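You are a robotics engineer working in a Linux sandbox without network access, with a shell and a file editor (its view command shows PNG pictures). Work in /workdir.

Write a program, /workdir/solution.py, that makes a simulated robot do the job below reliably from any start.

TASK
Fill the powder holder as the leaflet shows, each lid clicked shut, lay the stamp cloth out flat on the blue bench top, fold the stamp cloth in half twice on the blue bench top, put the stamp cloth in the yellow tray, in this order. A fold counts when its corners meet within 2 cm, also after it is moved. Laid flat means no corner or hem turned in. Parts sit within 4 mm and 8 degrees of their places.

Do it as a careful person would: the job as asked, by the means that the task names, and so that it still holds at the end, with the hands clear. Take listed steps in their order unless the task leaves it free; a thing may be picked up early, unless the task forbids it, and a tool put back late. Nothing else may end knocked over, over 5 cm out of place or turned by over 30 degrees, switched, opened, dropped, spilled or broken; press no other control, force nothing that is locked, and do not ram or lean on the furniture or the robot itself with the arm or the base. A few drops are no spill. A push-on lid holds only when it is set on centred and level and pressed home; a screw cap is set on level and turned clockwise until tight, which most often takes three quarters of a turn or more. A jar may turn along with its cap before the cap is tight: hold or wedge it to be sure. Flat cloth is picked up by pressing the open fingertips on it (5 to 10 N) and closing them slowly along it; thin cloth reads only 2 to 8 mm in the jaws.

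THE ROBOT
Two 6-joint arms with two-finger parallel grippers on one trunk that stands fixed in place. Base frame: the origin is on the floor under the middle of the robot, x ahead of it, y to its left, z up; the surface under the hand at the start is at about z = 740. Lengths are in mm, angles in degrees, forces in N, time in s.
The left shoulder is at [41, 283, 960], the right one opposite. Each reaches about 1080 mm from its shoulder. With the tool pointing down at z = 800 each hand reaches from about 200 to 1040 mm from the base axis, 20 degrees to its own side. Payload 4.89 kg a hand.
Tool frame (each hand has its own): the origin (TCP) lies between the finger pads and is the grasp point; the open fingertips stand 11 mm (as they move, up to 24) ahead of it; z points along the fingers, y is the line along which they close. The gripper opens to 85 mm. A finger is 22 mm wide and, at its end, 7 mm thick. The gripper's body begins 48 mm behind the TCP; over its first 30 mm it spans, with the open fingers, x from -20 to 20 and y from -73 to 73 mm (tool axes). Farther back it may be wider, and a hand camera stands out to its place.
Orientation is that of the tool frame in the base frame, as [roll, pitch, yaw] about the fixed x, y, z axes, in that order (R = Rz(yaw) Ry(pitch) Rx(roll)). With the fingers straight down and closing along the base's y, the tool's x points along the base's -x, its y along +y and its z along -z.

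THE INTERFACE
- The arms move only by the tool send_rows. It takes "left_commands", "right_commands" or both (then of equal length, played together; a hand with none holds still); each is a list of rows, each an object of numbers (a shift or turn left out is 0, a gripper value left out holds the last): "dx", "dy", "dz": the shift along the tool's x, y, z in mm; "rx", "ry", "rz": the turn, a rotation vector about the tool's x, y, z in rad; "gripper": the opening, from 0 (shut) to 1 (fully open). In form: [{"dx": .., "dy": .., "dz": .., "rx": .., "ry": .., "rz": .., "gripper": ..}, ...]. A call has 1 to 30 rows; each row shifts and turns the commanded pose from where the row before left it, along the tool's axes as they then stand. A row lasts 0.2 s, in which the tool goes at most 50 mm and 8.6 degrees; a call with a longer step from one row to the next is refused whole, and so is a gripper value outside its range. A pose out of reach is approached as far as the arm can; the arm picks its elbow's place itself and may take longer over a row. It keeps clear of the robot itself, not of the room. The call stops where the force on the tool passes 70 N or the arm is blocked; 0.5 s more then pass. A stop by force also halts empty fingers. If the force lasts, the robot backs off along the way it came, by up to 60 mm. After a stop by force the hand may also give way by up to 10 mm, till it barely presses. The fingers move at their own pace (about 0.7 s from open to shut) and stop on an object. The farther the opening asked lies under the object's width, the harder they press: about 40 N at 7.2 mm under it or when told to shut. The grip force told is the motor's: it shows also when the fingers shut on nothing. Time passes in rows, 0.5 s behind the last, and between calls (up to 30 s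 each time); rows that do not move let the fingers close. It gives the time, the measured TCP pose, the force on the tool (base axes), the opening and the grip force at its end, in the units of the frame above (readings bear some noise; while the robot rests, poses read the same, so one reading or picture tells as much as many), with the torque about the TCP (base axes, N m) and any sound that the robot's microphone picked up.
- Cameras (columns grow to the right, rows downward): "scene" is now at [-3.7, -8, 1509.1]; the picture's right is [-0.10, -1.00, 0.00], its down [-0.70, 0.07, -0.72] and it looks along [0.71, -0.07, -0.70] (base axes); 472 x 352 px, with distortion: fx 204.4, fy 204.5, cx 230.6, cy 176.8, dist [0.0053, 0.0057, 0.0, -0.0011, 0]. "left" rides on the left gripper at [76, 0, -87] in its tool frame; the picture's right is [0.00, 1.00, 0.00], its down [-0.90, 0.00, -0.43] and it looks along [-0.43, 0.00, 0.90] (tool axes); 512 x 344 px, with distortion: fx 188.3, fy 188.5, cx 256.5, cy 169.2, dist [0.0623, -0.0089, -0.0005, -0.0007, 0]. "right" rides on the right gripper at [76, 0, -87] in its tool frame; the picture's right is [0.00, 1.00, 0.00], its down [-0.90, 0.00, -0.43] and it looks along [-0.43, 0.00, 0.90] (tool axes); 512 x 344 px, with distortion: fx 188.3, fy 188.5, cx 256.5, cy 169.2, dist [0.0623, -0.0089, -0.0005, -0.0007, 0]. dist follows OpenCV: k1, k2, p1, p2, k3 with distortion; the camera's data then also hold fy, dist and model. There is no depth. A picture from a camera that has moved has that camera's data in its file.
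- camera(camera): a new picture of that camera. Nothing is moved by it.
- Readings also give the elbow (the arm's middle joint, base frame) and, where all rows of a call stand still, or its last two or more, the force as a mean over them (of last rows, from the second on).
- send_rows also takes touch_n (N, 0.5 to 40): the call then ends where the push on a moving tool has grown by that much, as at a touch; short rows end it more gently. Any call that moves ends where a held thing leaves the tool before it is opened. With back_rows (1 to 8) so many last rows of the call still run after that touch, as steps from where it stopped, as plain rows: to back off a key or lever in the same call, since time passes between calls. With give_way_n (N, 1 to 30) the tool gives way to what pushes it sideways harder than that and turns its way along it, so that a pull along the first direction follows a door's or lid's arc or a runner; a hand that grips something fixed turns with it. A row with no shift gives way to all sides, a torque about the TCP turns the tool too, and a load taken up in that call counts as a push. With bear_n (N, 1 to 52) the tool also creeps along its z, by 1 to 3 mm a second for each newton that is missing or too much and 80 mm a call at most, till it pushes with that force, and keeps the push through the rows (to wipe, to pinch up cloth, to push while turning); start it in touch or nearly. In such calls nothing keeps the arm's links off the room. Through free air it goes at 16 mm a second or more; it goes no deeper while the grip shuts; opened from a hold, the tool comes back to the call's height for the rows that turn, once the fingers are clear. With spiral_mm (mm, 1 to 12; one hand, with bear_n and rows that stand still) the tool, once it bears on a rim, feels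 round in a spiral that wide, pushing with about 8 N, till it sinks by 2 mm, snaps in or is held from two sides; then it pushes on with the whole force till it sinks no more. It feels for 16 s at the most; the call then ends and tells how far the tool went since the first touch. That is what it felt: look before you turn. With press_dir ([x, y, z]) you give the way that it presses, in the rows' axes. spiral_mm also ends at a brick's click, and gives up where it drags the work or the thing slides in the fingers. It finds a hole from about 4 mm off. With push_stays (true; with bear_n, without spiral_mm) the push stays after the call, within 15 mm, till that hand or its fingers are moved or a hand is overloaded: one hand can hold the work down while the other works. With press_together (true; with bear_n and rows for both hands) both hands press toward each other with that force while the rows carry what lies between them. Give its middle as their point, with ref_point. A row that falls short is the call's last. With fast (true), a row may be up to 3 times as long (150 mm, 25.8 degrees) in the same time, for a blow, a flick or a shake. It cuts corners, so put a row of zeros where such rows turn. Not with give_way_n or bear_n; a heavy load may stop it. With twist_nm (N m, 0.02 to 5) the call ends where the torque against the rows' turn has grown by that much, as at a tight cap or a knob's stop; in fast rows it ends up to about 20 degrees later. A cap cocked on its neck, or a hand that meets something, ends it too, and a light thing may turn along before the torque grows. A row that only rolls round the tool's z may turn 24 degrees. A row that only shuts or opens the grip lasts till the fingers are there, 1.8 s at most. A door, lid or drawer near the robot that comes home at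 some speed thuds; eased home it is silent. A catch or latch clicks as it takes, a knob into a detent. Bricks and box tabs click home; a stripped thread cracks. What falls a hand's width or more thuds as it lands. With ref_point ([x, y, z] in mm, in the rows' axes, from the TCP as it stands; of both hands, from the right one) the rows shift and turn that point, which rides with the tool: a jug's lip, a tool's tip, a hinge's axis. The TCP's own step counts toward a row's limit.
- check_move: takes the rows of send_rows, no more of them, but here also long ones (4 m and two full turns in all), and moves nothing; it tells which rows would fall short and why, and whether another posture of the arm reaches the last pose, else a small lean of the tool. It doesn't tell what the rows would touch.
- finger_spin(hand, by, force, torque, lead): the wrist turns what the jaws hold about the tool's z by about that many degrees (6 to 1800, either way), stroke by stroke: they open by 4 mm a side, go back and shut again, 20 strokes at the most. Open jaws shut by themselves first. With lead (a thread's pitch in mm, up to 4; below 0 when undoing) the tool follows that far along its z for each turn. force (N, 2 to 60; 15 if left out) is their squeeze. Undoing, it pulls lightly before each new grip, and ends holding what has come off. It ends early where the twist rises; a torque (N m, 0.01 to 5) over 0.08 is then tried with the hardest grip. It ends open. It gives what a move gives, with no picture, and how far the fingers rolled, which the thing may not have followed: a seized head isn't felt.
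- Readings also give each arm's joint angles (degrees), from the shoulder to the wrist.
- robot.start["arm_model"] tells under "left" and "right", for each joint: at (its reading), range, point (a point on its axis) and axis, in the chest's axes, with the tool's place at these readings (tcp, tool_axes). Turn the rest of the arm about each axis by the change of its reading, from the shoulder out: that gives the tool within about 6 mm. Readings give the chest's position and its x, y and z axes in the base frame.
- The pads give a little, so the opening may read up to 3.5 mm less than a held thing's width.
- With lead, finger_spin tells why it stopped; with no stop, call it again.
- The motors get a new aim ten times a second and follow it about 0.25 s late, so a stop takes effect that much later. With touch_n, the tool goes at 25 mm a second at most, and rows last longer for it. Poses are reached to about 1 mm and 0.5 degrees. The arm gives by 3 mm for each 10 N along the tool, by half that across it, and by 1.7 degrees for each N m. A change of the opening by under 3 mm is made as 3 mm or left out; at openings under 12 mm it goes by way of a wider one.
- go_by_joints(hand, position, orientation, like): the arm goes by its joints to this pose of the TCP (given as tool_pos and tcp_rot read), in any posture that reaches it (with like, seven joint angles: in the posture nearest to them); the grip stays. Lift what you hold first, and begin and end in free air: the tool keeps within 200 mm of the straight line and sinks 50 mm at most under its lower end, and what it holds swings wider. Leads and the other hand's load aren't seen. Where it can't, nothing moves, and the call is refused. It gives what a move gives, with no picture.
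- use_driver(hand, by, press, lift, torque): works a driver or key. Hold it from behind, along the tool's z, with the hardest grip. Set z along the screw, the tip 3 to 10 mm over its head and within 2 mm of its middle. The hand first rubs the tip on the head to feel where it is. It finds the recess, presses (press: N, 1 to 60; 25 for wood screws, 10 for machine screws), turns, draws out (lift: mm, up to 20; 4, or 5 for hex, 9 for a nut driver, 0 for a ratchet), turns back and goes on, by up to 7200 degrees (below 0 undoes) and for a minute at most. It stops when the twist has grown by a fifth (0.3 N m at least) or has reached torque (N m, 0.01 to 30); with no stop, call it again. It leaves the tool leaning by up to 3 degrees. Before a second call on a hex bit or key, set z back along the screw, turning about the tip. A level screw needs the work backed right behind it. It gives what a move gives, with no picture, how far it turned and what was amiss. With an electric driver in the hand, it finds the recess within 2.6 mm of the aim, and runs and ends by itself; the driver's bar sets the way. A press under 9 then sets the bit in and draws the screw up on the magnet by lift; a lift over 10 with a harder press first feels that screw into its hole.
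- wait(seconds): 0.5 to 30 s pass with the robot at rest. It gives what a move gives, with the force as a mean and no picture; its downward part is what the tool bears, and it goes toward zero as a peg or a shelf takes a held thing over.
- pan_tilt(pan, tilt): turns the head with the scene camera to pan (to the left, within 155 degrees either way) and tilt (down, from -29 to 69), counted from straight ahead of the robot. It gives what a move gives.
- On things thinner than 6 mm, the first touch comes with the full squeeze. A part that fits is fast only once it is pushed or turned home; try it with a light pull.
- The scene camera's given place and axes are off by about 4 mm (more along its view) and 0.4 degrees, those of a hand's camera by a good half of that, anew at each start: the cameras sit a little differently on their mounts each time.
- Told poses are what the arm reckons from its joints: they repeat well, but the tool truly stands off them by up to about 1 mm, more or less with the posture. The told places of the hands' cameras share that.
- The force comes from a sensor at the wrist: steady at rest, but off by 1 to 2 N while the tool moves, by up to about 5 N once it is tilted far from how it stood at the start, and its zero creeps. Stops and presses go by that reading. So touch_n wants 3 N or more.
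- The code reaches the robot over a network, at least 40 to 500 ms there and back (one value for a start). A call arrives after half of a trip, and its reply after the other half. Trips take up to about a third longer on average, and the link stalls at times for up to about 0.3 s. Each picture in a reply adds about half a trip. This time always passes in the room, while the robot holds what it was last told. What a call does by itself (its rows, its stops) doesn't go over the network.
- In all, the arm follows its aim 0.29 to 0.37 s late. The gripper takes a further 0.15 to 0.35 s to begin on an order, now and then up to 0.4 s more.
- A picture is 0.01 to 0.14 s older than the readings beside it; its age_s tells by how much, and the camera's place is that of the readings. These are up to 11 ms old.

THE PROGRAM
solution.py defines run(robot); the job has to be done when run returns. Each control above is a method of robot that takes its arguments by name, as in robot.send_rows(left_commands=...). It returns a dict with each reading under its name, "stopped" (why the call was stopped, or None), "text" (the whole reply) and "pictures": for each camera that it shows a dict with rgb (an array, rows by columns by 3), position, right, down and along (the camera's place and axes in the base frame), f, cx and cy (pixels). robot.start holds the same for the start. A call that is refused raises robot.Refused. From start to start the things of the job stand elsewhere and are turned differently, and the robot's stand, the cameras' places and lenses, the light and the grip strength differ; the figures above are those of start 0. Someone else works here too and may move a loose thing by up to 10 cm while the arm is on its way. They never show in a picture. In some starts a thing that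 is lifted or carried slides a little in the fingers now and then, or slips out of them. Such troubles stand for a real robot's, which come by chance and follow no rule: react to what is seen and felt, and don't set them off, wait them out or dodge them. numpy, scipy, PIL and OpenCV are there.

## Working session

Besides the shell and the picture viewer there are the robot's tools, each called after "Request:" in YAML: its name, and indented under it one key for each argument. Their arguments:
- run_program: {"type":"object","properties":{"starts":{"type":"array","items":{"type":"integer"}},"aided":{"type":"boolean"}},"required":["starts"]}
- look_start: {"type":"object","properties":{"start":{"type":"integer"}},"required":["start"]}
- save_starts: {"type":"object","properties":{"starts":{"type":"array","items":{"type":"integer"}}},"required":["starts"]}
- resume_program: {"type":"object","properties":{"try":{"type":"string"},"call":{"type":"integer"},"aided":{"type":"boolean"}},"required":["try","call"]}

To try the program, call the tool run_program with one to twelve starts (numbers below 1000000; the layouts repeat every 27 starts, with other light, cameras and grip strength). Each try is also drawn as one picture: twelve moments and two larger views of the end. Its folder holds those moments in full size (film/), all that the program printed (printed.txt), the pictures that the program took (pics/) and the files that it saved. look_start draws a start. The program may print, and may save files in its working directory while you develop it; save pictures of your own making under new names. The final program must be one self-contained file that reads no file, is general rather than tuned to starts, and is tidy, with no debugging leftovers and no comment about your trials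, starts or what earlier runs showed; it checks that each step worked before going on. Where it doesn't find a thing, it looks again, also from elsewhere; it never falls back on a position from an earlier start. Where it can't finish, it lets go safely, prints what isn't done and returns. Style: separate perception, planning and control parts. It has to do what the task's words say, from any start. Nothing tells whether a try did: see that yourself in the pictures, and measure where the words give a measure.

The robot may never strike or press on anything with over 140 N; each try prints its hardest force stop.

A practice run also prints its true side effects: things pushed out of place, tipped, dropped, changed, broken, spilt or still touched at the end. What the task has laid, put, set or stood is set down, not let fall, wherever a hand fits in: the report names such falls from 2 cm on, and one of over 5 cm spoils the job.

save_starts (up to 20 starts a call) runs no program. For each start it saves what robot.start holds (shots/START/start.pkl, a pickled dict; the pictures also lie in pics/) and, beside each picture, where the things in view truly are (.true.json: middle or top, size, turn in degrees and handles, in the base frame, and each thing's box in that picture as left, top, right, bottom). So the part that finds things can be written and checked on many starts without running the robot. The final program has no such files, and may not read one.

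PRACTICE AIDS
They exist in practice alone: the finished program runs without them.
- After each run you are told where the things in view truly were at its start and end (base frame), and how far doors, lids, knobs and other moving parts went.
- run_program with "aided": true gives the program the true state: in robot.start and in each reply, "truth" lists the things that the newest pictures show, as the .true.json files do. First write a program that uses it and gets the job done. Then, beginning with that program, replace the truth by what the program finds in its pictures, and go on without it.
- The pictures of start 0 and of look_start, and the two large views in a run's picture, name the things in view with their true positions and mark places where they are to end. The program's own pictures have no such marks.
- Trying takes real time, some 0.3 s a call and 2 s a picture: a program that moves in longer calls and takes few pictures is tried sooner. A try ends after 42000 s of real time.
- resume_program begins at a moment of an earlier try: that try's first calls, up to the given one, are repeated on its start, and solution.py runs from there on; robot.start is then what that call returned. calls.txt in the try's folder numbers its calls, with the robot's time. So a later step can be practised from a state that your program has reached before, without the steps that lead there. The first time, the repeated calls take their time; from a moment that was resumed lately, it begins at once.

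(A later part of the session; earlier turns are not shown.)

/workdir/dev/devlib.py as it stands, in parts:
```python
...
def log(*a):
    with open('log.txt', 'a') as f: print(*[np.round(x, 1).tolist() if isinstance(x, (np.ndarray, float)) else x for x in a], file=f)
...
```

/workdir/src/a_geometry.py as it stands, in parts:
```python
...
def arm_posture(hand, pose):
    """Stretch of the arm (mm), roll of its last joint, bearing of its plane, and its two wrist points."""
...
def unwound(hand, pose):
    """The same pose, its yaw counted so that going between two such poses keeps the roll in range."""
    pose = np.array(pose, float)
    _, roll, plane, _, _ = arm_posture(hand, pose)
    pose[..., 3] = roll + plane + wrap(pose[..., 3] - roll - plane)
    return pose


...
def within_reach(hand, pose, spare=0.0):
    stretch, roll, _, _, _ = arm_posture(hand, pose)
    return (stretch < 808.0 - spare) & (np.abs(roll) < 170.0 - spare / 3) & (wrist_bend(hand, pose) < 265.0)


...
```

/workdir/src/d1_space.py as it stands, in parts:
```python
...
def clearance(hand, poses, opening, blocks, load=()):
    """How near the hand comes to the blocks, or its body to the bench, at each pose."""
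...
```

```bash
cd /workdir; cat src/e_body.py src/f_holder.py src/h_main.py; cat dev/trace.py dev/devlib.py dev/devtail.py dev/build.sh
```

```text
# ======================================================================================
# Control: the arms.
# ======================================================================================

def other(hand):
    return HANDS[hand == 'left']


class Trouble(Exception):
    """A step that did not go as planned."""


class Body:
    """Moves the hands along poses of the base frame, and takes their pictures."""

    def __init__(self, robot):
        self.robot = robot
        self.state = robot.start
        self.cast = dict.fromkeys(HANDS)
        self.mount = {}
        self.heard = ''

    def pose(self, hand):
        axes = Rotation.from_euler('xyz', self.state[hand + '_tcp_rot'], degrees=True).as_matrix()
        return unwound(hand, pose_from(self.state[hand + '_tool_pos'], axes))

    def width(self, hand):
        return self.state[hand + '_width']

    def force(self, hand):
        return np.array(self.state[hand + '_contact_force'])

    def look(self, hand):
        view = View(self.robot.camera(camera=hand)['pictures'][hand], self.cast[hand], self.mount.get(hand))
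        self.cast[hand] = view.cast
        return view

    def send(self, rows, **options):
        """Plays rows for one or both hands; tells whether they ran to their end."""
        for k in range(0, len(next(iter(rows.values()))), 30):
            self.state = self.robot.send_rows(**{h + '_commands': r[k:k + 30] for h, r in rows.items()}, **options)
            self.heard += str(self.state.get('heard') or '')
            if self.state['stopped'] or 'out of reach' in self.state['text']:
                return False
        return True

    def go(self, paths, grip=None, step=45.0, swing=8.0, **options):
        """Takes each hand through its poses, the hands keeping time; tells whether they arrived."""
        tracks = {h: np.vstack([self.pose(h), unwound(h, np.atleast_2d(p))]) for h, p in paths.items()}
        legs = [np.diff(track, axis=0) for track in tracks.values()]
        lengths = [np.maximum(np.linalg.norm(leg[:, :3], axis=1) / step, np.linalg.norm(leg[:, 3:], axis=1) / swing)
                   for leg in legs]
        counts = np.ceil(np.max(lengths, 0)).astype(int).clip(1)
        rows = {}
        for hand, track in tracks.items():
            poses = np.vstack([track[0]] + [np.linspace(a, b, n + 1)[1:] for a, b, n in zip(track, track[1:], counts)])
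            axes = axes_of(poses)
            shifts = np.einsum('nji,nj->ni', axes[:-1], np.diff(poses[:, :3], axis=0))
            turns = Rotation.from_matrix(axes[:-1].transpose(0, 2, 1) @ axes[1:]).as_rotvec()
            rows[hand] = [dict(zip(('dx', 'dy', 'dz', 'rx', 'ry', 'rz'), row))
                          for row in np.hstack([shifts, turns]).tolist()]
            if grip is not None:
                rows[hand][0]['gripper'] = grip / OPEN
        if swing > 8.5 or step > 49:
            options['fast'] = True
        return self.send(rows, **options)

    def grip(self, hands, *openings, before=0, **options):
        """Sets the fingers to the openings in turn, after `before` rows at rest."""
        rows = [{'dz': 0.0}] * before + [{'gripper': opening / OPEN} for opening in openings] + [{'dz': 0.0}]
        return self.send({hand: rows for hand in hands}, **options)

    def bear_down(self, hand, force, **options):
        """Presses straight down with that force, from a touch."""
        down = axes_of(self.pose(hand)).T @ -UP
        return self.send({hand: [{'dz': 0.0}] * 8}, bear_n=force, press_dir=down.tolist(), **options)

    def travel(self, goals, blocks, grip=None, height=TRAVEL_Z, load=()):
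        """Takes the hands to their goals, together where there is room for that, else in turn."""
        routes = {hand: route(hand, self.pose(hand), goal, max(self.width(hand), grip or 0), blocks, height, load)
                  for hand, goal in goals.items()}
        if any(poses is None for poses in routes.values()):
            raise Trouble('there is no free way for the hand')
        for stages in ([HANDS], [HANDS[:1], HANDS[1:]], [HANDS[1:], HANDS[:1]]):
            now = {hand: self.pose(hand) for hand in HANDS}
            least = min(15, hands_apart(*now.values()) - 1)
            for stage in stages:
                ways = {h: traced(routes[h]) if h in stage and h in routes else now[h][None] for h in HANDS}
                if hands_apart(*ways.values(), opening=60).min() < least:
                    break
                now = {hand: ways[hand][-1] for hand in HANDS}
            else:
                for paths in ({h: routes[h][1:] for h in stage if h in routes} for stage in stages):
                    if paths and not self.go(paths, grip, *((36, 8) if load else (60, 18))):
                        raise Trouble('the hand was stopped on its way')
                return
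        raise Trouble("the hands are in each other's way")

    def parked(self, hand):
        """A pose out of the other hand's way."""
        return np.array([*PARKED[hand], np.clip(self.pose(hand)[3], -150, 150), 0, 0])

    def go_alone(self, hand, goal, blocks, grip=None, height=TRAVEL_Z):
        """Takes one hand to its goal and the other out of its way."""
        self.travel({hand: goal, other(hand): self.parked(other(hand))}, blocks, grip, height)


# ======================================================================================
# Control: looking round, and filling the holder.
# ======================================================================================

SURVEYS = (  # poses of the left hand, which the right hand mirrors
    ((700, 400, 1030, 0, 0), (690, 140, 1030, 0, 0), (800, 140, 1030, 0, 15)),
    ((820, 330, 1000, 0, 15), (760, 160, 960, 0, 10), (720, 270, 980, 0, 0), (740, 520, 1000, 0, 5)))


def survey(body, world, needed=None):
    """Looks over the bench, and again from elsewhere if that does not show all that is needed."""
    for stations in SURVEYS:
        views = []
        for x, y, z, yaw, lean in stations:
            body.travel({hand: [x, y * SIDE[hand], z, yaw, lean, 0] for hand in HANDS}, world.blocks(), OPEN)
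            views += [body.look(hand) for hand in HANDS]
        missing = [name for name in world.update(views) if needed is None or name in needed]
        if not missing:
            break
    return missing


class HolderWork:
    """Puts the parts into the holder, and the holder out of the cloth's way."""

    def __init__(self, body, world):
        self.body, self.world = body, world

    def calibrate(self, hand):
        """Finds how the hand's camera sits, once the hand can look at the holder from all round."""
        body, world = self.body, self.world
        if hand in body.mount:
            return
        dots = at_height(world.holder.at(DOTS[1:5]), HOLDER_Z)
        target = dots[arm_posture(hand, pose_with(np.zeros(3), dots, 0))[0].argmin()]
        low, high = (look_poses(hand, target, z, world.blocks()) for z in (SIGHT_Z, SIGHT_Z + 75))
        if not len(high) or not len(low) or np.ptp(low[:, 3]) < 140:
            return
        yaws = np.linspace(max(low[0, 3], low[-1, 3] - 270), low[-1, 3], 4)
        views = []
        for poses, yaw in list(zip((low, high, high, low), yaws))[::1 if body.pose(hand)[3] < yaws.mean() else -1]:
            body.go_alone(hand, poses[np.abs(poses[:, 3] - yaw).argmin()], world.blocks(), OPEN)
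            views.append(body.look(hand))
        mount = fit_mount(views, world.holder)
        if mount is None:
            raise Trouble('the holder is not where it was')
        body.mount[hand] = mount

    def sight_holder(self, hand, near):
        """Finds the holder's exact place in a new picture, and gives that picture."""
        view = self.body.look(hand)
        holder = fit_holder(view, self.world.holder, near[:2])
        if holder is None:
            raise Trouble('the holder is not where it was')
        self.world.holder = holder
        return view

    def look_at_holder(self, hand, near):
        body, world = self.body, self.world
        dots = world.holder.at(DOTS[1:5])
        target = at_height(dots[np.linalg.norm(dots - near[:2], axis=1).argmin()], HOLDER_Z)
        poses = look_poses(hand, target, SIGHT_Z + 20, world.blocks())
        if not len(poses):
            raise Trouble('the holder is out of sight')
        body.go_alone(hand, poses[np.linalg.norm((poses - near)[:, 3:], axis=1).argmin()], world.blocks(), OPEN)
        return self.sight_holder(hand, near)

    def close_on(self, hand, pose, opening, width, depth):
        """Lowers the open fingers by `depth` round a thing of that width, and grips it."""
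        body = self.body
        body.travel({hand: shifted(pose, dz=depth + 25)}, self.world.blocks(), opening, pose[2] + depth + 25)
        body.go({hand: shifted(pose, dz=depth + 4)})
        if not body.go({hand: pose}, touch_n=5) and body.pose(hand)[2] > pose[2] + 2:
            raise Trouble('something is in the way of the fingers')
        body.grip([hand], 0)
        if not width - 8 < body.width(hand) < width + 8:
            raise Trouble('the fingers missed')

    def release(self, hand, opening, rise):
        self.body.grip([hand], opening)
        self.body.go({hand: [shifted(self.body.pose(hand), dz=z) for z in (8, 24, rise)]})

    def slide(self, cost_of, least_gain):
        """Slides the holder to where the cost is lower, as long as that is worth it."""
        body, world = self.body, self.world
        for _ in range(4):
            slide = plan_slide(world, cost_of, least_gain)
            if slide is None:
                return
            hand, before = slide.hand, world.holder
            self.calibrate(hand)
            self.look_at_holder(hand, slide.poses[0])
            first = slide.poses[0].copy()
            first[:2] = world.holder.at(turned(first[:2] - before.centre, -before.turn))
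            first[3] += world.holder.turn - before.turn
            self.close_on(hand, first, slide.opening, slide.width, 14)
            arrived = body.go({hand: slide.poses[1:]}, step=14, swing=4)
            world.holder = slide.goal
            self.release(hand, slide.opening, 60)
            if not arrived:
                raise Trouble('the holder does not slide')
            self.look_at_holder(hand, body.pose(hand))

    def pick(self, part, carry, end):
        """Sights a part, picks it up for a carry to `end`, and gives that carry as it then is."""
        body, world, hand = self.body, self.world, carry.hand
        self.calibrate(hand)
        top = at_height(world.loose[part], BENCH_Z + part.height)
        body.go_alone(hand, sight_pose(carry.pick, top, SIGHT_Z), world.blocks(), OPEN, SIGHT_Z)
        view = body.look(hand)
        for near, place in world.loose.items():
            if np.linalg.norm(place - top[:2]) < 120:
                found = fit_disc(view, near.colour, near.disc, place, BENCH_Z + near.height, 16)
                if found is None and near == part:
                    raise Trouble(f'the {part.name} is not where it was')
                world.loose[near] = place if found is None else found
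        carry = plan_carry(part, at_height(world.loose[part], BENCH_Z), end, world.blocks(part), [hand])
        if carry is None:
            raise Trouble(f'there is no room round the {part.name}')
        self.close_on(hand, carry.pick, part.width + 13, part.width, part.height - part.hold)
        return carry

    def bring(self, part, carry, goal):
        """Carries the held part to a pose, no higher than it has to."""
        hand = carry.hand
        load = load_balls(part, carry.pick, at_height(self.world.loose[part], BENCH_Z))
        blocks = self.world.blocks(part) + self.world.contents()
        self.body.go({hand: [shifted(self.body.pose(hand), dz=z) for z in (4, 10)]})
        self.body.travel({hand: goal}, blocks, None, carry.pick[2] + 14, load)

    def set_down(self, part, carry, pose):
        self.bring(part, carry, shifted(pose, dz=14))
        self.body.go({carry.hand: shifted(pose, dz=-3)}, touch_n=4)
        self.release(carry.hand, part.width + 12, part.height + 15)

    def insert(self, part, carry):
        """Takes the held part to its hole, or a lid to its jar, and feels it home; gives the pose there."""
        body, world, hand = self.body, self.world, carry.hand
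        over = max([HOLDER_Z] + [block.top for block in world.contents()]) + 14 - part.seat
        self.bring(part, carry, hole_sight(world.holder, part.hole, carry.place, max(carry.place[2] + over, 830)))
        self.sight_holder(hand, world.seat(part))
        pose = grip_pose(world.seat(part) + UP * part.hold, part.width, *carry.place[3:5])
        entry = 8 if part in LIDS else HOLDER_Z - part.seat
        if not body.go({hand: [np.maximum(pose, [-np.inf, -np.inf, body.pose(hand)[2], *[-np.inf] * 3]),
                               shifted(pose, dz=entry + 14), shifted(pose, dz=entry + 5)]}, step=20):
            raise Trouble(f'the {part.name} was stopped on its way')
        body.heard = ''
        body.go({hand: shifted(pose, dz=-3)}, touch_n=4)
        if part in LIDS or body.pose(hand)[2] > pose[2] + 4:
            body.bear_down(hand, 22 if part in LIDS else 10, spiral_mm=5)
        if body.pose(hand)[2] > pose[2] + 4 and 'snap' not in body.heard:
            raise Trouble(f'the {part.name} does not go in')
        return pose

    def press_shut(self, lid, carry):
        """Presses on a seated lid with the shut fingers until it clicks."""
        body, hand = self.body, carry.hand
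        top = self.world.seat(lid) + UP * lid.height
        pose = pose_with([11.0 * np.sign(carry.place[4]), 0, tip_ahead(0)], top, *carry.place[3:5])
        body.travel({hand: shifted(pose, dz=30)}, self.world.blocks(), 0, SIGHT_Z)
        body.go({hand: shifted(pose, dz=-4)}, touch_n=5)
        for force in (32, 42, 52):
            if 'snap' not in body.heard:
                body.bear_down(hand, force)
        body.go({hand: shifted(pose, dz=30)})

    def is_in_place(self, part, view):
        seat = self.world.seat(part)
        found = fit_disc(view, part.colour, part.disc, seat[:2], seat[2] + part.height, 8)
        return found is not None and np.linalg.norm(found - seat[:2]) < 4

    def put_in(self, part, carry):
        body, world, hand = self.body, self.world, carry.hand
        carry = self.pick(part, carry, world.seat(part))
        try:
            pose = self.insert(part, carry)
        except Trouble:
            if body.width(hand) > part.width - 8:
                self.set_down(part, carry, carry.pick)
            raise
        self.release(hand, part.width + 6, part.height + 15)
        del world.loose[part]
        world.placed.append(part)
        top = world.seat(part) + UP * part.height
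        body.travel({hand: sight_pose(pose, top, top[2] + 100, 20)}, world.blocks(), OPEN, SIGHT_Z)
        if not self.is_in_place(part, self.sight_holder(hand, pose)):
            world.placed.remove(part)
            raise Trouble(f'the {part.name} is not in its place')
        if part in LIDS and 'snap' not in body.heard:
            self.press_shut(part, carry)

    def advance(self, part):
        """Puts a part in its place, or else where the hand that reaches its place can take it."""
        world = self.world
        carry = plan_carry(part, at_height(world.loose[part], BENCH_Z), world.seat(part), world.blocks(part))
        relay = plan_relay(world, part) if carry is None or carry.cost > 2.3 else None
        if relay:
            carry, spot = relay
            carry = self.pick(part, carry, spot)
            self.set_down(part, carry, carry.place)
            world.loose[part] = spot[:2]
        elif carry:
            self.put_in(part, carry)
        else:
            self.slide(filling_cost(world), 0.1)
            raise Trouble(f'the {part.name} is out of reach')


# ======================================================================================
# The job.
# ======================================================================================

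def clear_hands(body):
    """Lets go of whatever the hands hold where it is, and lifts them off the bench."""
    for hand in HANDS:
        pose = body.pose(hand)
        if pose[2] < SIGHT_Z - 5:
            body.grip([hand], min(body.width(hand) + 10, OPEN) if body.width(hand) > 8 else 30)
            body.go({hand: [shifted(pose, dz=15), shifted(pose, dz=SIGHT_Z + 10 - pose[2])]})


def persist(body, world, step, done, needed, tries=6):
    """Repeats a step until it is done, with a new look at the bench after each trouble."""
    while not done():
        try:
            step()
        except Trouble as trouble:
            print(f'Trying again: {trouble}.')
            clear_hands(body)
            tries -= 1
            missing = survey(body, world, needed)
            if missing or not tries:
                raise Trouble(f'the {missing[0]} is not to be found' if missing else trouble)


def fill_holder(body, world):
    work = HolderWork(body, world)
    once = []
    persist(body, world, lambda: once.append(work.slide(filling_cost(world), 0.7)), lambda: once, ['holder'])
    for part in PARTS:
        persist(body, world, lambda: work.advance(part), lambda: part in world.placed, ['holder', part.name])
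    once = []
    persist(body, world, lambda: once.append(work.slide(parking_cost(world), 0.25)), lambda: once, ['holder'])


def run(robot):
    body, world = Body(robot), World()
    missing = survey(body, world)
    fill_holder(body, world)
# ---- development tracing
TRUE = {}; NOW = {}; N = [0]; PICS = []
NAME = {p: (p.name.replace(' jar', ' powder jar').replace(' lid', ' jar lid').replace('dabber', 'anti static dabber').replace('brush', 'powder brush')) for p in PARTS}
def blook(self, hand):
    p = self.robot.camera(camera=hand); self.state = dict(self.state, truth=p.get('truth', [])); TRUE.update(truth(self))
    v = self.view = View(p['pictures'][hand], self.cast[hand], self.mount.get(hand)); self.cast[hand] = v.cast; self.pic = p['pictures'][hand]
    PICS.append(dict(pic=self.pic, hand=hand, mount=self.mount.get(hand), cast=v.cast, truth=truth(self), clock=self.state['clock'])); pickle.dump(PICS[-1], open(f'pic_{len(PICS):03d}.pkl', 'wb'))
    return v
Body.look = blook
def hook(cls, name, after, before=None):
    f = getattr(cls, name)
    def g(self, *a, **k):
        if before: before(self, *a, **k)
        r = f(self, *a, **k); after(self, r, *a, **k); return r
    setattr(cls, name, g)
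def send(self, rows, **o):
    ok = _send(self, rows, **o); s = self.state
    if not ok and ('touch_n' not in o or 'touch' not in str(s['stopped'])) and 'spiral_mm' not in o: log('   !', round(s['clock'], 1), str(s['stopped'])[:110], [l[:110] for l in s['text'].split('\n') if 'reach' in l])
    if NOW.get('pose') is not None and ('touch_n' in o or 'bear_n' in o):
        h = next(iter(rows)); NOW['text'] += ' %s%s' % ('T' if 'touch_n' in o else 'B%d' % o['bear_n'], (self.pose(h) - NOW['pose'])[:3].round(1).tolist()) + ('*' if s.get('heard') else '')
        if 'spiral_mm' in o and 'it sank and bears' not in str(s['stopped']): NOW['text'] += ' <' + str(s['stopped'])[28:120] + '>'
    return ok
Body.send = send
_T = Trouble.__init__
def T_(self, *a): _T(self, *a); log('   TROUBLE', a, NOW.get('text', ''), 'pic', len(PICS)); NOW.update(pose=None, text='')
Trouble.__init__ = T_
def err(name, xy): return (np.array(xy) - TRUE[name]['centre'][:2]).round(1).tolist() if name in TRUE else '?'
hook(World, 'update', lambda s, r, v: log('survey', r, 'pic', len(PICS), 'front', s.front, 'worst', max([0] + [int(np.linalg.norm(err(NAME[p], q))) for p, q in s.loose.items() if NAME[p] in TRUE])))
hook(HolderWork, 'calibrate', lambda s, r, h: (h in s.body.mount and not NOW.get(h)) and (NOW.update({h: 1}), log('mount', h, s.body.mount[h].round(2).tolist())))
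hook(HolderWork, 'slide', lambda s, r, c, g: log('holder', s.world.holder.centre.round(), round(s.world.holder.turn), err('powder holder', s.world.holder.centre), 'cost %.1f' % c(s.world.holder.centre[None], np.array([s.world.holder.turn]))[0], 't', round(s.body.state['clock'])))
def picked(s, r, part, carry, end): NOW['text'] = f"{part.name} {r.hand[0]}{-r.pick[4]:.0f} err{err(NAME[part], s.world.loose[part])} w{s.body.width(r.hand)}"
hook(HolderWork, 'pick', picked)
def sighted(s, r, hand, near):
    if NOW.get('part'): NOW['pose'] = grip_pose(s.world.seat(NOW['part']) + UP * NOW['part'].hold, NOW['part'].width, *NOW['carry'].place[3:5]); NOW['part'] = None
hook(HolderWork, 'sight_holder', sighted)
hook(HolderWork, 'insert', lambda *a: NOW.update(pose=None), lambda s, part, carry: NOW.update(part=part, carry=carry))
hook(HolderWork, 'press_shut', lambda s, r, p, c: NOW.update(text=NOW['text'] + ' pressed ' + s.body.heard))
def checked(s, r, part, view):
    seat = s.world.seat(part); f = fit_disc(view, part.colour, part.disc, seat[:2], seat[2] + part.height, 8); NOW['text'] += ' seen %s' % (None if f is None else (f - seat[:2]).round(1).tolist())
hook(HolderWork, 'is_in_place', checked)
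hook(HolderWork, 'advance', lambda s, r, p: (log(round(s.body.state['clock']), NOW['text']), NOW.update(text='')))


import time, os, pickle, re
T0 = time.time()
START = int((re.findall(r'start(\d+)', os.getcwd()) or [0])[-1])
def log(*a):
    with open('log.txt', 'a') as f: print(*[np.round(x, 1).tolist() if isinstance(x, (np.ndarray, float)) else x for x in a], file=f)
_send = Body.send
def send(self, rows, **o):
    ok = _send(self, rows, **o)
    if not ok: log('   !', round(self.state['clock'], 1), [l[:150] for l in self.state['text'].split('\n') if 'reach' in l or 'stop' in l])
    return ok
Body.send = send
def truth(b): return {t['name']: t for t in b.state.get('truth', [])}
def rep(b, tag, hands=HANDS):
    log(f"{tag} t={b.state['clock']:.1f}/{time.time()-T0:.0f}", *[f"| {h[0]} {np.round(b.pose(h)).astype(int).tolist()} F={np.round(b.force(h),1).tolist()} w={b.width(h)}" for h in hands])
def cl(b, tag):
    t = truth(b).get('stamp cloth')
    if not t: log('  ', tag, 'no truth'); return None
    c = np.array(t['own_corners'])
    log('  ', tag, (c-[0,0,740]).astype(int).tolist(), 'open', t['lies_open'], 'top', t['top_z'], 'sides', np.round(np.linalg.norm(c-np.roll(c,-1,0),axis=1)).astype(int).tolist())
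    return c
def snap(b, view, name, c, r=190):
    g = plan_grid((c[0]-r, c[1]-r), (c[0]+r, c[1]+r), 1.0)[::-1, ::-1]
    im = np.clip(view.sample(view.rgb, at_height(g, 742))*1.3, 0, 255).astype(np.uint8)
    t = truth(b).get('stamp cloth')
    for k, p in enumerate(t['own_corners'] if t else []):
        q = (int(c[1]+r-1-p[1]), int(c[0]+r-1-p[0])); cv2.circle(im, q, 2, (255,255,0), -1)
    cv2.putText(im, f'{START} {name}', (5,15), 0, .5, (255,255,255), 1)
    cv2.imwrite(f'top_{name}.png', im[..., ::-1])

_run = run
def run(robot):
    try: _run(robot)
    except Exception:
        import traceback; log(traceback.format_exc())
    log('END real', time.time() - T0)
cd /workdir; cat src/*.py dev/devlib.py "$@" dev/devtail.py > solution.py
```

```bash
cd /workdir; cat dev/sim.py; cat src/d3_cloth_plan.py src/g_cloth.py
```

```text
"""toy simulator for dry runs: python3 dev/sim.py START [tail]"""
import sys, os, json, pickle, numpy as np, cv2, time
from scipy.spatial.transform import Rotation as Ro
st=int(sys.argv[1]); os.makedirs(f'/tmp/mock/start{st}',exist_ok=True); os.chdir(f'/tmp/mock/start{st}'); open('log.txt','w')
G={}; exec(compile(open('/workdir/solution.py').read(),'/workdir/solution.py','exec'),G); globals().update({k:v for k,v in G.items() if not k.startswith('__')})
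T=json.load(open('/workdir/tmp/layouts.json'))[str(st%27)]; rng=np.random.default_rng(st)
NAME={p:(p.name.replace(' jar',' powder jar').replace(' lid',' jar lid').replace('dabber','anti static dabber').replace('brush','powder brush')) for p in PARTS}
B=np.array(T['blue bench top']['top'][:2]); F=B[0]-269
def rgb(r,b,l): return 120*np.exp(np.array([r,0,b])-(r+b)/3+l)*[.8,1,1.1]
C=dict(blue=rgb(0,0,0),white=rgb(.14,-.12,.38),gold=rgb(.3,-.51,0),teal=rgb(-.6,-.11,-.4),red=rgb(1.1,-.14,-.5),violet=rgb(.42,.4,-.27),black=rgb(.14,-.1,-1),brown=rgb(.38,-.32,-.45),wood=rgb(.48,-.53,-.3),yellow=rgb(.36,-1,-.1),purple=rgb(.3,.23,-.25))
K=np.array([[188.3,0,256.5],[0,188.3,169.2],[0,0,1]]); DIST=[.0623,-.0089,-.0005,-.0007,0]
uv=np.stack(np.meshgrid(np.arange(512.),np.arange(344.)),-1).reshape(-1,1,2); RAY=np.c_[cv2.undistortPoints(uv,K,np.array(DIST))[:,0],np.ones(len(uv))].astype(np.float32)
class R:
    Refused=RuntimeError
    def __init__(s):
        s.s=dict(clock=0.,stopped=None,text=''); s.n=0; s.pics=0; s.held={}; s.mount={h:rng.normal(size=6)*[1.7,1.7,3.5,.15,.15,.15] for h in HANDS}
        for h,p in (('left',[588.8,209.5,1007.6]),('right',[614.8,-329.2,1059.6])): s.s.update({h+'_tool_pos':p,h+'_tcp_rot':[180,0,180],h+'_width':85.,h+'_contact_force':[0,0,0],h+'_grip_force':0})
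        s.start=s.s; t=T['powder holder']; s.H=Block(t['centre'],758,HOLDER_HALF,t['yaw']); s.P={p:at_height(T[NAME[p]]['centre'],740.) for p in PARTS}
        t=T.get('yellow tray',dict(centre=B+[-60,-380],yaw=0)); s.Y=Block(t['centre'],762,(100,105),t['yaw']); t=T.get('powder leaflet'); s.L=np.array(t['centre'][:2]) if t else B+[170,370]
        t=T['stamp cloth']; q=np.array(t['corners'])[:,:2]; s.Q=cv2.convexHull(np.float32(np.vstack([q,np.array(t['centre'][:2])+heading(np.arange(0,360,60))*[85,80]])))[:,0]; s.warned=set()
    def warn(s,*a):
        if (s.n,a[0]) not in s.warned: s.warned.add((s.n,a[0])); print('call',s.n,*a)
    def wait(s,seconds): return s.s
    def frame(s,h): return np.array(s.s[h+'_tool_pos']),Ro.from_euler('xyz',s.s[h+'_tcp_rot'],degrees=True).as_matrix()
    def support(s,p,f):
        d=np.linalg.norm(f[:2]-s.H.at(HOLES[p.hole]))
        return (p.seat+2*(p in LIDS) if d<1 else 778.5 if p in LIDS else 758) if s.H.gap(f)<0 else 740,d
    def put(s,h,p,M):
        s.s[h+'_tool_pos']=p.tolist(); s.s[h+'_tcp_rot']=Ro.from_matrix(M).as_euler('xyz',degrees=True).tolist()
        if h in s.held:
            o,l,u=s.held[h]
            if o=='H':
                old=s.H; s.H=Block(p+M@l,758,HOLDER_HALF,float(bearing(M@u)))
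                for q,f in s.P.items():
                    if f[2]>742: f[:2]=s.H.at(turned(f[:2]-old.centre,-old.turn))
            else: s.P[o]=p+M@l
    def grip(s,h,w,p,M):
        if h in s.held:
            if w>s.s[h+'_width']:
                o=s.held.pop(h)[0]
                if o!='H':
                    z=s.support(o,s.P[o])[0]
                    if s.P[o][2]-z>3: s.warn('dropped',o.name,s.P[o][2]-z)
                    s.P[o][2]=min(z,s.P[o][2]+1)
                s.s[h+'_width']=w
            return
        tip=p+M[:,2]*21
        if w<1 and s.s[h+'_width']>20:
            for o,f in s.P.items():
                if np.linalg.norm(tip[:2]-f[:2])<14 and tip[2]<f[2]+o.height:
                    l=(f-p)@M; l[1]=0; s.held[h]=(o,l,0); s.s[h+'_width']=o.width-.5; return
            if s.H.gap(tip)<0 and tip[2]<760:
                s.held[h]=('H',(at_height(s.H.centre,0)-p)@M,at_height(heading(s.H.turn),0)@M); s.s[h+'_width']=74 if s.s[h+'_width']>80 else 14; return
            if Heap(s.Q,0).gap(tip)<12 and tip[2]<756: s.s[h+'_width']=1.2*s.layers; return
        s.s[h+'_width']=w
    layers=1
    def send_rows(s,left_commands=None,right_commands=None,**o):
        s.s=dict(s.s,stopped=None,text='',heard=None); s.n+=1; k=3 if o.get('fast') else 1
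        if left_commands and right_commands: assert len(left_commands)==len(right_commands)
        for h,rows in (('left',left_commands),('right',right_commands)):
            if not rows: continue
            assert len(rows)<=30; p,M=s.frame(h)
            for r in rows:
                d=np.array([r.get(x,0) for x in('dx','dy','dz')]); w=np.array([r.get(x,0) for x in('rx','ry','rz')])
                assert np.linalg.norm(d)<=50*k and np.degrees(np.linalg.norm(w))<=8.6*k,(d,w)
                r0=arm_posture(h,pose_from(p,M))[1]; p=p+M@d; M=M@Ro.from_rotvec(w).as_matrix(); s.put(h,p,M)
                if 'touch_n' in o: s.s['clock']+=max(0,np.linalg.norm(d)/25-.2)
                if 'gripper' in r: assert 0<=r['gripper']<=1; s.grip(h,85*r['gripper'],p,M)
                q=pose_from(p,M); a=arm_posture(h,q); held=s.held.get(h,[None])[0]
                if a[0]>814 or abs(a[1])>174 or abs(a[1]-r0)>100 or wrist_bend(h,q)>272: s.warn(h+' out of reach',q.round(),np.round(a[:2]))
                bl=[Block(f,f[2]+x.height,radius=x.width/2) for x,f in s.P.items() if x!=held and np.linalg.norm(f[:2]-(p+M[:,2]*21)[:2])>14]+[s.Y]*int(s.Y.gap(p)>0)
                if clearance(h,q,s.s[h+'_width'],bl)<-1.5: s.warn(h+' hits',q.round(),clearance(h,q,s.s[h+'_width'],bl).round(1))
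                if hands_apart(*[pose_from(*s.frame(x)) for x in HANDS],30)<0 and not(left_commands and right_commands): s.warn('hands touch')
                if held not in(None,'H'):
                    z,miss=s.support(held,s.P[held]); f=s.P[held]
                    if any(b.gap(f)<held.width/2 and f[2]<b.top for b in bl): s.warn('load hits',f.round())
                    if 'spiral_mm' in o and miss<4:
                        p=p+at_height(s.H.at(HOLES[held.hole]),held.seat)-f; s.put(h,p,M); s.s['heard']='snap' if held in LIDS and rng.random()<.7 else None; s.s['stopped']='sank'; break
                    if f[2]<z-1.5: p=p+UP*(z-1.5-f[2]); s.put(h,p,M); s.s['stopped']='touch'; break
                elif o.get('bear_n',0)>30: s.s['heard']='snap'
        s.s['clock']+=.2*len(left_commands or right_commands)+.75
        return s.s
    def camera(s,camera):
        p,M=s.frame(camera); s.pics+=1; pic=dict(position=p+M@[76,0,-87],right=M@[0,1,0],down=M@unit([-.9,0,-.43]),along=M@unit([-.43,0,.9]),f=188.3,cx=256.5,cy=169.2,dist=DIST)
        m=s.mount[camera]; A=np.array([pic[k] for k in('right','down','along')]); o=pic['position']+m[:3]@A; A=Ro.from_rotvec(m[3:],degrees=True).as_matrix()@A
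        d=RAY@np.float32(A); d=d[:,:2]/np.minimum(d[:,2:],-1e-3); im=np.tile(np.float32(C['wood']*.9),(len(d),1)); at=lambda z:np.float32(o[:2])+d*np.float32(z-o[2])
        def paint(gap,c,z,i=slice(None)): a=np.clip(.5-gap/((o[2]-z)/170),0,1)[:,None]; im[i]=im[i]*(1-a)+a*c
        q=at(740); paint(Block(B,0,(274.5,622)).gap(q),C['blue'],740); paint(Block(s.L+[54,0],0,(150,210)).gap(q),C['white']*.85,740)
        paint(s.Y.gap(at(760)),C['yellow'],760); paint(Heap(s.Q,0).gap(at(742)),C['purple'],742); q=at(758); paint(s.H.gap(q),C['wood'],758)
        discs=[(758,c,6.5,C[n]) for c,n in zip(s.H.at(DOTS),DOT_COLOURS)]
        for x,f in s.P.items(): discs+=[(f[2]+z,f[:2],x.disc if z==x.height else x.width/2-2*(x in JARS),C[x.colour] if z==x.height else C[x.handle] if x.handle and z<56 else C[x.colour]*.75) for z in [*range(0,x.height-3,8),x.height]]
        for z,c,r,col in sorted(discs,key=lambda t:t[0]):
            e=(c-o[:2])/(z-o[2]); i=np.nonzero((abs(d[:,0]-e[0])<(r+4)/(o[2]-z))&(abs(d[:,1]-e[1])<(r+4)/(o[2]-z)))[0]; paint(np.linalg.norm(o[:2]+d[i]*(z-o[2])-c,axis=1)-r,col,z,i)
        pic['rgb']=np.uint8(np.clip(im+rng.normal(size=im.shape)*2,0,255)).reshape(344,512,3); s.s['clock']+=.3
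        return dict(pictures={camera:pic},text='',stopped=None,clock=s.s['clock'])
r=R()
if os.path.exists('/workdir/dev/simcloth.py'): exec(open('/workdir/dev/simcloth.py').read())
t0=time.time(); G['run'](r); print(st,'calls',r.n,'pics',r.pics,'clock',round(r.s['clock']),'cpu',round(time.time()-t0),'placed',sum(r.support(p,f)[1]<1.1 for p,f in r.P.items()))
print(open('log.txt').read()[-int(sys.argv[2]) if len(sys.argv)>2 else -60:])


# ======================================================================================
# Planning: the cloth.
# ======================================================================================

def pinch_options(hand, point, closing, opening, blocks, moves=(), swerves=(0,)):
    """Poses with the fingertips on the bench at that point, from which the hand can make those moves, with costs."""
    swerve, flip, lean = (a.ravel() for a in np.meshgrid(swerves, (-90, 90), (0, 10, -10, 20, -20, 30, -30)))
    lowest = np.stack([11.0 * np.sign(lean), 0 * lean, np.full(lean.shape, tip_ahead(opening))], -1)
    poses = unwound(hand, pose_with(lowest, at_height(point, BENCH_Z), closing + swerve + flip, lean))
    path = poses[:, None] + np.array([[*move, 0, 0, 0] for move in [(0, 0, 0), (0, 0, 95), *moves]
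                                      + [(x, y, 95) for x, y, _ in moves[-1:]]])
    stretch, rolls = arm_posture(hand, path)[:2]
    good = within_reach(hand, path, 3).all(1) & (np.ptp(rolls, axis=1) < 180)
    good &= clearance(hand, path, opening + 6, blocks).min(1) > 2
    costs = np.abs(lean) + 0.4 * np.abs(swerve) + 0.04 * np.abs(rolls[:, 0]) + 0.2 * np.maximum(stretch.max(1) - 780, 0)
    order = [k for k in np.argsort(costs) if good[k]][:10]
    return poses[order], costs[order]


def pinch_pair(points, closings, opening, blocks, moves=(), swerves=(0,), turn=0.0):
    """The best poses for both hands to pinch at once and then turn as a pair, with their cost; or None."""
    (left, left_costs), (right, right_costs) = (
        pinch_options(hand, point, closing, opening, blocks, moves, swerves)
        for hand, point, closing in zip(HANDS, points, closings))
    if not len(left) or not len(right):
        return None
    apart = hands_apart(left[:, None], right[None], opening)
    costs = left_costs[:, None] + right_costs + 0.3 * np.maximum(60 - apart, 0) + 1e4 * (apart < 22)
    costs += 1e4 * (np.abs(left[:, None, 3] + turn + 15) > 150) + 1e4 * (np.abs(right[:, 3] + turn - 15) > 150)
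    i, j = np.unravel_index(costs.argmin(), costs.shape)
    return (costs[i, j], {'left': left[i], 'right': right[j]}) if costs[i, j] < 1e4 else None


def plan_lift(cloth, pairs, depth, opening, blocks):
    """Pinches at one of the pairs (index, index, cost) of the outline's points; None if none can be reached."""
    plans = []
    for first, second, cost in pairs:
        for indices in ((first, second), (second, first)):
            tips = cloth.outline[list(indices)]
            inward = np.array([cloth.wedge(index, 32)[1] for index in indices])
            turn = wrap(90 - bearing(tips[0] - tips[1]))
            plan = abs(turn) < 115 and pinch_pair(tips + inward * depth, bearing(inward) + 90, opening, blocks,
                                                  swerves=(0, 20, -20, 40, -40, 65, -65, 90), turn=turn)
            if plan:
                plans.append((cost + 0.3 * plan[0] + 0.25 * abs(turn), plan[1]))
    return min(plans, key=lambda plan: plan[0], default=(0, None))[1]


def likely_hems(cloth):
    """Pairs of points of a crumpled cloth that may be the two ends of a hem, as plan_lift takes them."""
    pairs = []
    for (first, first_flaw), (second, second_flaw) in itertools.combinations(cloth.points(), 2):
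        start, end = cloth.outline[[first, second]]
        across = (cloth.outline - start) @ left_of(unit(end - start))
        outside = min(across.max(), -across.min())
        if 120 < np.linalg.norm(end - start) < 310:
            pairs.append((first, second, 0.6 * (first_flaw + second_flaw) + 0.6 * outside))
    return sorted(pairs, key=lambda pair: pair[2])[:8]


def plan_shove(press, end, turn, opening, blocks):
    """A hand and its two poses for sliding the cloth by a point that it presses on; None if there are none."""
    plans = []
    for hand, offset in itertools.product(HANDS, (0, 45, -45, 90, -90)):
        yaw = offset - turn / 2 - 15 * SIDE[hand]
        poses = np.array([[*point, BENCH_Z + tip_ahead(opening), angle, 0, 0]
                          for point, angle in ((press, yaw), (end, yaw + turn))])
        path = traced(poses)
        if within_reach(hand, path, 5).all() and clearance(hand, path, opening, blocks).min() > 4:
            plans.append((arm_posture(hand, path)[0].max() + abs(offset), hand, poses))
    return min(plans, key=lambda plan: plan[0], default=(None, None))[1:]


def first_reachable(hands, options, poses_of, spare=20.0):
    """The first option whose poses, given by poses_of(hand, option), these hands can all reach."""
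    return next((option for option in options if all(within_reach(hand, poses_of(hand, option), spare).all()
                                                     for hand in hands)), options[-1])


def arc(start, end, height, angles):
    """Points of half an ellipse that rises from start and comes down at end."""
    angles = np.radians(angles)[:, None]
    return start + (end - start) * (1 - np.cos(angles)) / 2 + UP * height * np.sin(angles)


# ======================================================================================
# Control: the cloth. It is slid about under pressing fingertips, and taken by its faces
# where it stands out over the bench's front edge; only a crumpled cloth is pinched.
# ======================================================================================

OVERHANG = 30.0
EDGE_GAP = 4.0
LAYER = 1.15


class ClothWork:
    """Lays the cloth flat, folds it twice and puts it in the tray."""

    def __init__(self, body, world):
        self.body, self.world = body, world
        self.front, self.line = world.front, world.cloth_line()
        self.near = world.cloth.centre
        self.doubled = []

    def look(self):
        """Looks straight down on the cloth, following it until it shows whole."""
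        for _ in range(4):
            hand = 'left' if self.near[1] > -30 else 'right'
            poses = [[max(self.near[0] + 15, self.front + 85) - back, self.near[1], 1040, 0, 0, 0]
                     for back in range(0, 200, 20)]
            pose = first_reachable([hand], poses, lambda _, option: option)
            self.body.travel({hand: pose, other(hand): self.body.parked(other(hand))}, self.world.blocks(), OPEN)
            cloth = Cloth.seen_in(self.body.look(hand), self.near)
            if cloth is None:
                self.near = self.world.find_cloth()
                continue
            moved, self.near = np.linalg.norm(cloth.centre - self.near), cloth.centre
            if cloth.whole or moved < 25:
                return cloth
        raise Trouble('the cloth is not to be seen')

    def layers(self, hand):
        return round(self.body.width(hand) / LAYER)

    def touch_down(self, poses, opening):
        self.body.travel({h: shifted(pose, dz=75) for h, pose in poses.items()}, self.world.blocks(), opening, 835)
        self.body.go({h: [shifted(pose, dz=z) for z in (45, 22, 11, 6)] for h, pose in poses.items()}, step=32)

    def rise(self, hands):
        self.body.go({hand: [shifted(self.body.pose(hand), dz=z) for z in (12, 24, 40, 80)] for hand in hands})

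    def shove(self, cloth, point, goal, turn=0.0):
        """Slides and turns the whole cloth so that `point` comes to `goal`."""
        inside = np.array([self.front + 48, -np.inf])
        end = np.maximum(goal + turned(np.maximum(cloth.centre, inside) - point, turn), inside)
        opening = 70 if cloth.spread > 0.4 else 50
        hand, poses = plan_shove(point + turned(end - goal, -turn), end, turn, opening, self.world.blocks())
        self.touch_down({hand: poses[0]}, opening)
        self.body.grip([hand], before=3, bear_n=5)
        self.body.go({hand: self.body.pose(hand) + poses[1] - poses[0]}, step=10, swing=7, bear_n=5)
        self.rise([hand])
        self.near = goal + turned(cloth.centre - point, turn)
        self.doubled = [goal + turned(corner - point, turn) for corner in self.doubled]

    def offer(self, cloth, ends):
        """Slides the side between these ends squarely over the front edge; gives the cloth and the ends there."""
        goal = np.array([self.front - OVERHANG, self.line])
        for _ in range(3):
            self.shove(cloth, ends.mean(0), goal, wrap(-90 - bearing(ends[1] - ends[0])))
            cloth = self.look()
            ends = cloth.overhang(self.front)
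            if ends is None:
                ends = cloth.side(cloth.side_facing([-1, 0]))
            elif np.abs(ends[:, 0] - goal[0]).max() < 8:
                return cloth, ends
        raise Trouble('the cloth does not slide to the edge')

    def take(self, places, splay=0.0):
        """Grips the overhanging cloth by its faces at these y; gives the fingertips' points and their pitch."""
        tips = {hand: np.array([self.front - EDGE_GAP, y, BENCH_Z + 2]) for hand, y in places.items()}

        def way_in(hand, pitch):
            steps = ((70, 130, 20), (60, 60, pitch - 15), (48, 8, pitch), (24, 0, pitch), (6, 0, pitch), (0, 0, pitch))
            return np.array([tip_pose(tips[hand] + [-x, 0, z], p, -90 * SIDE[hand], splay) for x, z, p in steps])

        pitch = first_reachable(tips, (65, 58, 50), way_in)
        self.body.travel({hand: way_in(hand, pitch)[0] for hand in tips}, self.world.blocks(), 50)
        self.body.go({hand: way_in(hand, pitch)[1:] for hand in tips}, step=40, swing=12)
        self.body.grip(tips, 0)
        return tips, pitch

    def give_back(self, hands):
        """Lets go of the overhanging cloth."""
        self.body.grip(hands, 40)
        self.body.go({hand: [shifted(self.body.pose(hand), dx=-45, dz=z) for z in (0, 110)] for hand in hands})

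    def let_go(self, hands):
        """Opens a little and draws the fingers off the hem, which then falls flat."""
        self.body.grip(hands, 16)
        poses = {hand: self.body.pose(hand) for hand in hands}
        self.body.go({hand: [shifted(pose, *(-axes_of(pose)[:, 2] * back)) for back in (12, 24, 36, 90)]
                      for hand, pose in poses.items()})

    def trail(self, yaws, span, length):
        """Lifts the cloth in both hands, draws it taut and lays it down by drawing it in over the front edge."""
        body = self.body

        def poses(hand, *steps):
            y = self.line + SIDE[hand] * span / 2
            return np.array([tip_pose([self.front + x, y, BENCH_Z + z], pitch, yaws[hand]) for x, z, pitch in steps])

        def move(*steps, **options):
            arrived = body.go({hand: poses(hand, *steps) for hand in HANDS}, **options)
            return arrived and all(self.layers(hand) for hand in HANDS)

        holding = move((90, length + 45, 0), step=35)
        if holding:
            span = min(span + 100, CLOTH_SIZE[0])
            move((90, length + 45, 0), step=4, touch_n=4)
            span = body.pose('left')[1] - body.pose('right')[1] - 6
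            holding = move((-35, length + 15, 0), step=35)
        if holding:
            move((-35, 80, 0), (40, 45, 0), step=35)
        else:
            move((20, length + 45, 0), (60, length / 2, 0), step=30)
        pitch = first_reachable(HANDS, (0, 10, 20, 30), lambda hand, pitch: poses(hand, (length - 18, 8, pitch)))
        for _ in range(2):
            if body.go({h: poses(h, (length - 40, 25, pitch), (length - 18, 8, pitch)) for h in HANDS}, step=24):
                break
        self.near = np.array([self.front + 15 + length / 2, self.line])
        self.doubled = []

    def lay_by_pinch(self, cloth, opening):
        """Pinches two far-apart points of a crumpled cloth and lays it out from them."""
        body = self.body
        poses = plan_lift(cloth, likely_hems(cloth), opening / 2 + 2, opening, self.world.blocks())
        if poses is None:
            return False
        self.touch_down(poses, opening)
        closing = [{'dx': 0.1 * (-1) ** k, 'gripper': width / OPEN}
                   for k, width in enumerate(np.arange(opening - 5, 13, -5))]
        body.send(dict.fromkeys(HANDS, [{'dz': 0.0}] * 4 + closing + [{'gripper': 0.0}, {'dz': 0.0}]), bear_n=7)
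        if all(self.layers(hand) for hand in HANDS):
            across = (poses['left'] - poses['right'])[:2]
            body.go({hand: [shifted(body.pose(hand), dz=z) for z in (15, 35, 60)] for hand in HANDS})
            self.trail({hand: poses[hand][3] + wrap(90 - bearing(across)) for hand in HANDS},
                       min(np.linalg.norm(across), 210), CLOTH_SIZE[1] + 5)
        body.grip(HANDS, opening, before=3, bear_n=5)
        body.go({hand: shifted(body.pose(hand), 14, 20 * SIDE[hand]) for hand in HANDS}, step=6, bear_n=5)
        self.rise(HANDS)
        return True

    def lay_by_hem(self, cloth, ends, choosy):
        """Lays the cloth out from the ends of a side; if choosy, only where each end is a single layer."""
        cloth, ends = self.offer(cloth, ends)
        tips, pitch = self.take({hand: end[1] - 17 * SIDE[hand] for hand, end in zip(HANDS, ends)})
        layers = [self.layers(hand) for hand in HANDS]
        if min(layers) == 0 or (choosy and max(layers) > 1):
            self.doubled += [end for end, count in zip(ends, layers) if count != 1]
            self.give_back(HANDS)
            return False
        yaws = {hand: -90 * SIDE[hand] for hand in HANDS}
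        span = tips['left'][1] - tips['right'][1]
        self.body.go({hand: [tip_pose(tips[hand] + [x, 0, z], share * pitch, yaws[hand])
                             for x, z, share in ((0, 25, 0.9), (20, 120, 0.3))] for hand in HANDS}, step=30)
        self.trail(yaws, span, CLOTH_SIZE[int(span > CLOTH_SIZE.mean() - 40)])
        self.let_go(HANDS)
        return True

    def flatten(self):
        refusals = 0
        for attempt in range(16):
            cloth = self.look()
            beyond = self.front - cloth.outline[:, 0].min()
            if cloth.is_flat() and beyond < 3:
                return cloth
            hems = [ends for _, ends in cloth.hems() if cloth.spread > 0.48
                    and not any(np.linalg.norm(ends - corner, axis=1).min() < 35 for corner in self.doubled)]
            if cloth.is_flat() or (beyond > 22 and not hems):
                self.shove(cloth, cloth.centre, np.array([cloth.centre[0] + beyond + 25, self.line]))
            elif hems:
                refusals = 0 if self.lay_by_hem(cloth, hems[0], refusals < 2) else refusals + 1
            elif not self.lay_by_pinch(cloth, 44 + 6 * (attempt % 3)):
                self.shove(cloth, cloth.centre, np.array([self.front + 140, self.line]),
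                           0 if abs(cloth.centre[1] - self.line) > 40 else 60)
        raise Trouble('the cloth does not come flat')

    def fold(self, cloth, side):
        """Carries that side of the cloth over to the opposite one; gives the cloth as it then lies."""
        cloth, ends = self.offer(cloth, cloth.side(side))
        side = cloth.side_facing([-1, 0])
        near, far = cloth.side(side), cloth.side(side + 2)[::-1]
        splay = np.clip((185 - (near[0, 1] - near[1, 1])) / 5, 0, 14)
        tips, pitch = self.take({hand: end[1] - 18 * SIDE[hand] for hand, end in zip(HANDS, near)}, splay)
        if not all(self.layers(hand) for hand in HANDS):
            self.give_back(HANDS)
            return self.look()
        goals = {hand: at_height(end + (tips[hand][:2] - start) * [-1, 1] - [SHORT, 0], BENCH_Z + 10)
                 for hand, start, end in zip(HANDS, near, far)}

        def path(hand, last_pitch):
            angles = np.arange(15, 181, 15)
            points = arc(tips[hand], goals[hand], 0.42 * (goals[hand] - tips[hand])[0], angles)
            pitches = np.interp(angles, [0, 90, 180], [pitch, 0, last_pitch])
            return np.array([tip_pose(p, a, -90 * SIDE[hand], splay) for p, a in zip(points, pitches)])

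        last_pitch = first_reachable(HANDS, (0, 10, 20, 30), path)
        self.body.go({hand: path(hand, last_pitch) for hand in HANDS}, step=18)
        self.let_go(HANDS)
        self.near = far.mean(0) - [(far - near)[:, 0].mean() / 4, 0]
        return self.look()

    def stow(self, cloth):
        """Takes the folded cloth by its hems, which face away from the robot, and lays it in the tray."""
        body, hand = self.body, 'right'
        cloth, ends = self.offer(cloth, cloth.side(cloth.side_facing([1, 0])))
        tips, pitch = self.take({hand: ends[:, 1].mean()})
        tip = tips[hand]
        if self.layers(hand) < 4 and 0:
            self.give_back([hand])
            return None
        length = cloth.side(cloth.side_facing([1, 0]))[:, 0].mean() - tip[0]
        angles = np.array([15, 30, 50, 70, 90])
        points = arc(tip, tip + [1.8 * length, 0, 0], 0.95 * length, angles)
        lifted = [tip_pose(point, pitch * (1 - angle / 90), 90) for point, angle in zip(points, angles)]
        body.go({hand: lifted + [shifted(lifted[-1], dz=60)]}, step=18)
        tray = self.world.tray
        turn = (tray.turn + 45) % 90 - 45
        ahead = at_height(heading(turn), 0)
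        end = at_height(tray.centre - turned(cloth.centre - tip[:2], turn), BENCH_Z + 15)
        body.go({hand: tip_pose(end + ahead * length + UP * (length + 40), 0, 90, turn=turn)}, step=22)
        angles = np.array([90, 80, 65, 50, 35, 20, 10, 0])
        points = arc(end, end + 2 * ahead * length, length - 8, angles)
        body.go({hand: [tip_pose(point, 20 * (1 - angle / 90), 90, turn=turn) for point, angle in zip(points, angles)]},
                step=14)
        self.let_go([hand])
        self.near = tray.centre
        return self.look()
```

```bash
cd /workdir; cat > /tmp/dbg.py <<'EOF'
_route = route
def route(hand, start, goal, opening, blocks, height, load=()):
    r = _route(hand, start, goal, opening, blocks, height, load)
    if r is None:
        g = unwound(hand, goal)
        log('NOROUTE', hand, np.array(start), g, 'h', height, 'reach', within_reach(hand, start, -3), within_reach(hand, g, -3), np.round(arm_posture(hand, start)[:2]), np.round(arm_posture(hand, g)[:2]), 'cl', clearance(hand, start, opening, blocks, load), clearance(hand, g, opening, blocks, load))
    return r
EOF
bash dev/build.sh dev/trace.py /tmp/dbg.py; python3 dev/sim.py 0 2500
```

```text
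Trying again: there is no free way for the hand.
0 calls 181 pics 50 clock 335 cpu 39 placed 10
] h 860.0 reach False True [813.0, -97.0] [612.0, 10.0] cl 65.3 269.4
   TROUBLE ('there is no free way for the hand',)  pic 50
Traceback (most recent call last):
  File "/workdir/solution.py", line 1516, in persist
    step()
    ~~~~^^
  File "/workdir/solution.py", line 1533, in <lambda>
    persist(body, world, lambda: once.append(work.slide(parking_cost(world), 0.25)), lambda: once, ['holder'])
                                             ~~~~~~~~~~^^^^^^^^^^^^^^^^^^^^^^^^^^^
  File "/workdir/solution.py", line 1583, in g
    r = f(self, *a, **k); after(self, r, *a, **k); return r
  File "/workdir/solution.py", line 1157, in slide
    self.look_at_holder(hand, body.pose(hand))
    ~~~~~~~~~~~~~~~~~~~^^^^^^^^^^^^^^^^^^^^^^^
  File "/workdir/solution.py", line 1120, in look_at_holder
    body.go_alone(hand, poses[np.linalg.norm((poses - near)[:, 3:], axis=1).argmin()], world.blocks(), OPEN)
    ~~~~~~~~~~~~~^^^^^^^^^^^^^^^^^^^^^^^^^^^^^^^^^^^^^^^^^^^^^^^^^^^^^^^^^^^^^^^^^^^^^^^^^^^^^^^^^^^^^^^^^^^
  File "/workdir/solution.py", line 1053, in go_alone
    self.travel({hand: goal, other(hand): self.parked(other(hand))}, blocks, grip, height)
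    ~~~~~~~~~~~^^^^^^^^^^^^^^^^^^^^^^^^^^^^^^^^^^^^^^^^^^^^^^^^^^^^^^^^^^^^^^^^^^^^^^^^^^^
  File "/workdir/solution.py", line 1031, in travel
    raise Trouble('there is no free way for the hand')
Trouble: there is no free way for the hand

During handling of the above exception, another exception occurred:

Traceback (most recent call last):
  File "/workdir/solution.py", line 1621, in run
    try: _run(robot)
         ~~~~^^^^^^^
  File "/workdir/solution.py", line 1539, in run
    fill_holder(body, world)
    ~~~~~~~~~~~^^^^^^^^^^^^^
  File "/workdir/solution.py", line 1533, in fill_holder
    persist(body, world, lambda: once.append(work.slide(parking_cost(world), 0.25)), lambda: once, ['holder'])
    ~~~~~~~^^^^^^^^^^^^^^^^^^^^^^^^^^^^^^^^^^^^^^^^^^^^^^^^^^^^^^^^^^^^^^^^^^^^^^^^^^^^^^^^^^^^^^^^^^^^^^^^^^^
  File "/workdir/solution.py", line 1521, in persist
    missing = survey(body, world, needed)
  File "/workdir/solution.py", line 1070, in survey
    body.travel({hand: [x, y * SIDE[hand], z, yaw, lean, 0] for hand in HANDS}, world.blocks(), OPEN)
    ~~~~~~~~~~~^^^^^^^^^^^^^^^^^^^^^^^^^^^^^^^^^^^^^^^^^^^^^^^^^^^^^^^^^^^^^^^^^^^^^^^^^^^^^^^^^^^^^^
  File "/workdir/solution.py", line 1031, in travel
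    raise Trouble('there is no free way for the hand')
Trouble: there is no free way for the hand

END real 39.1
```

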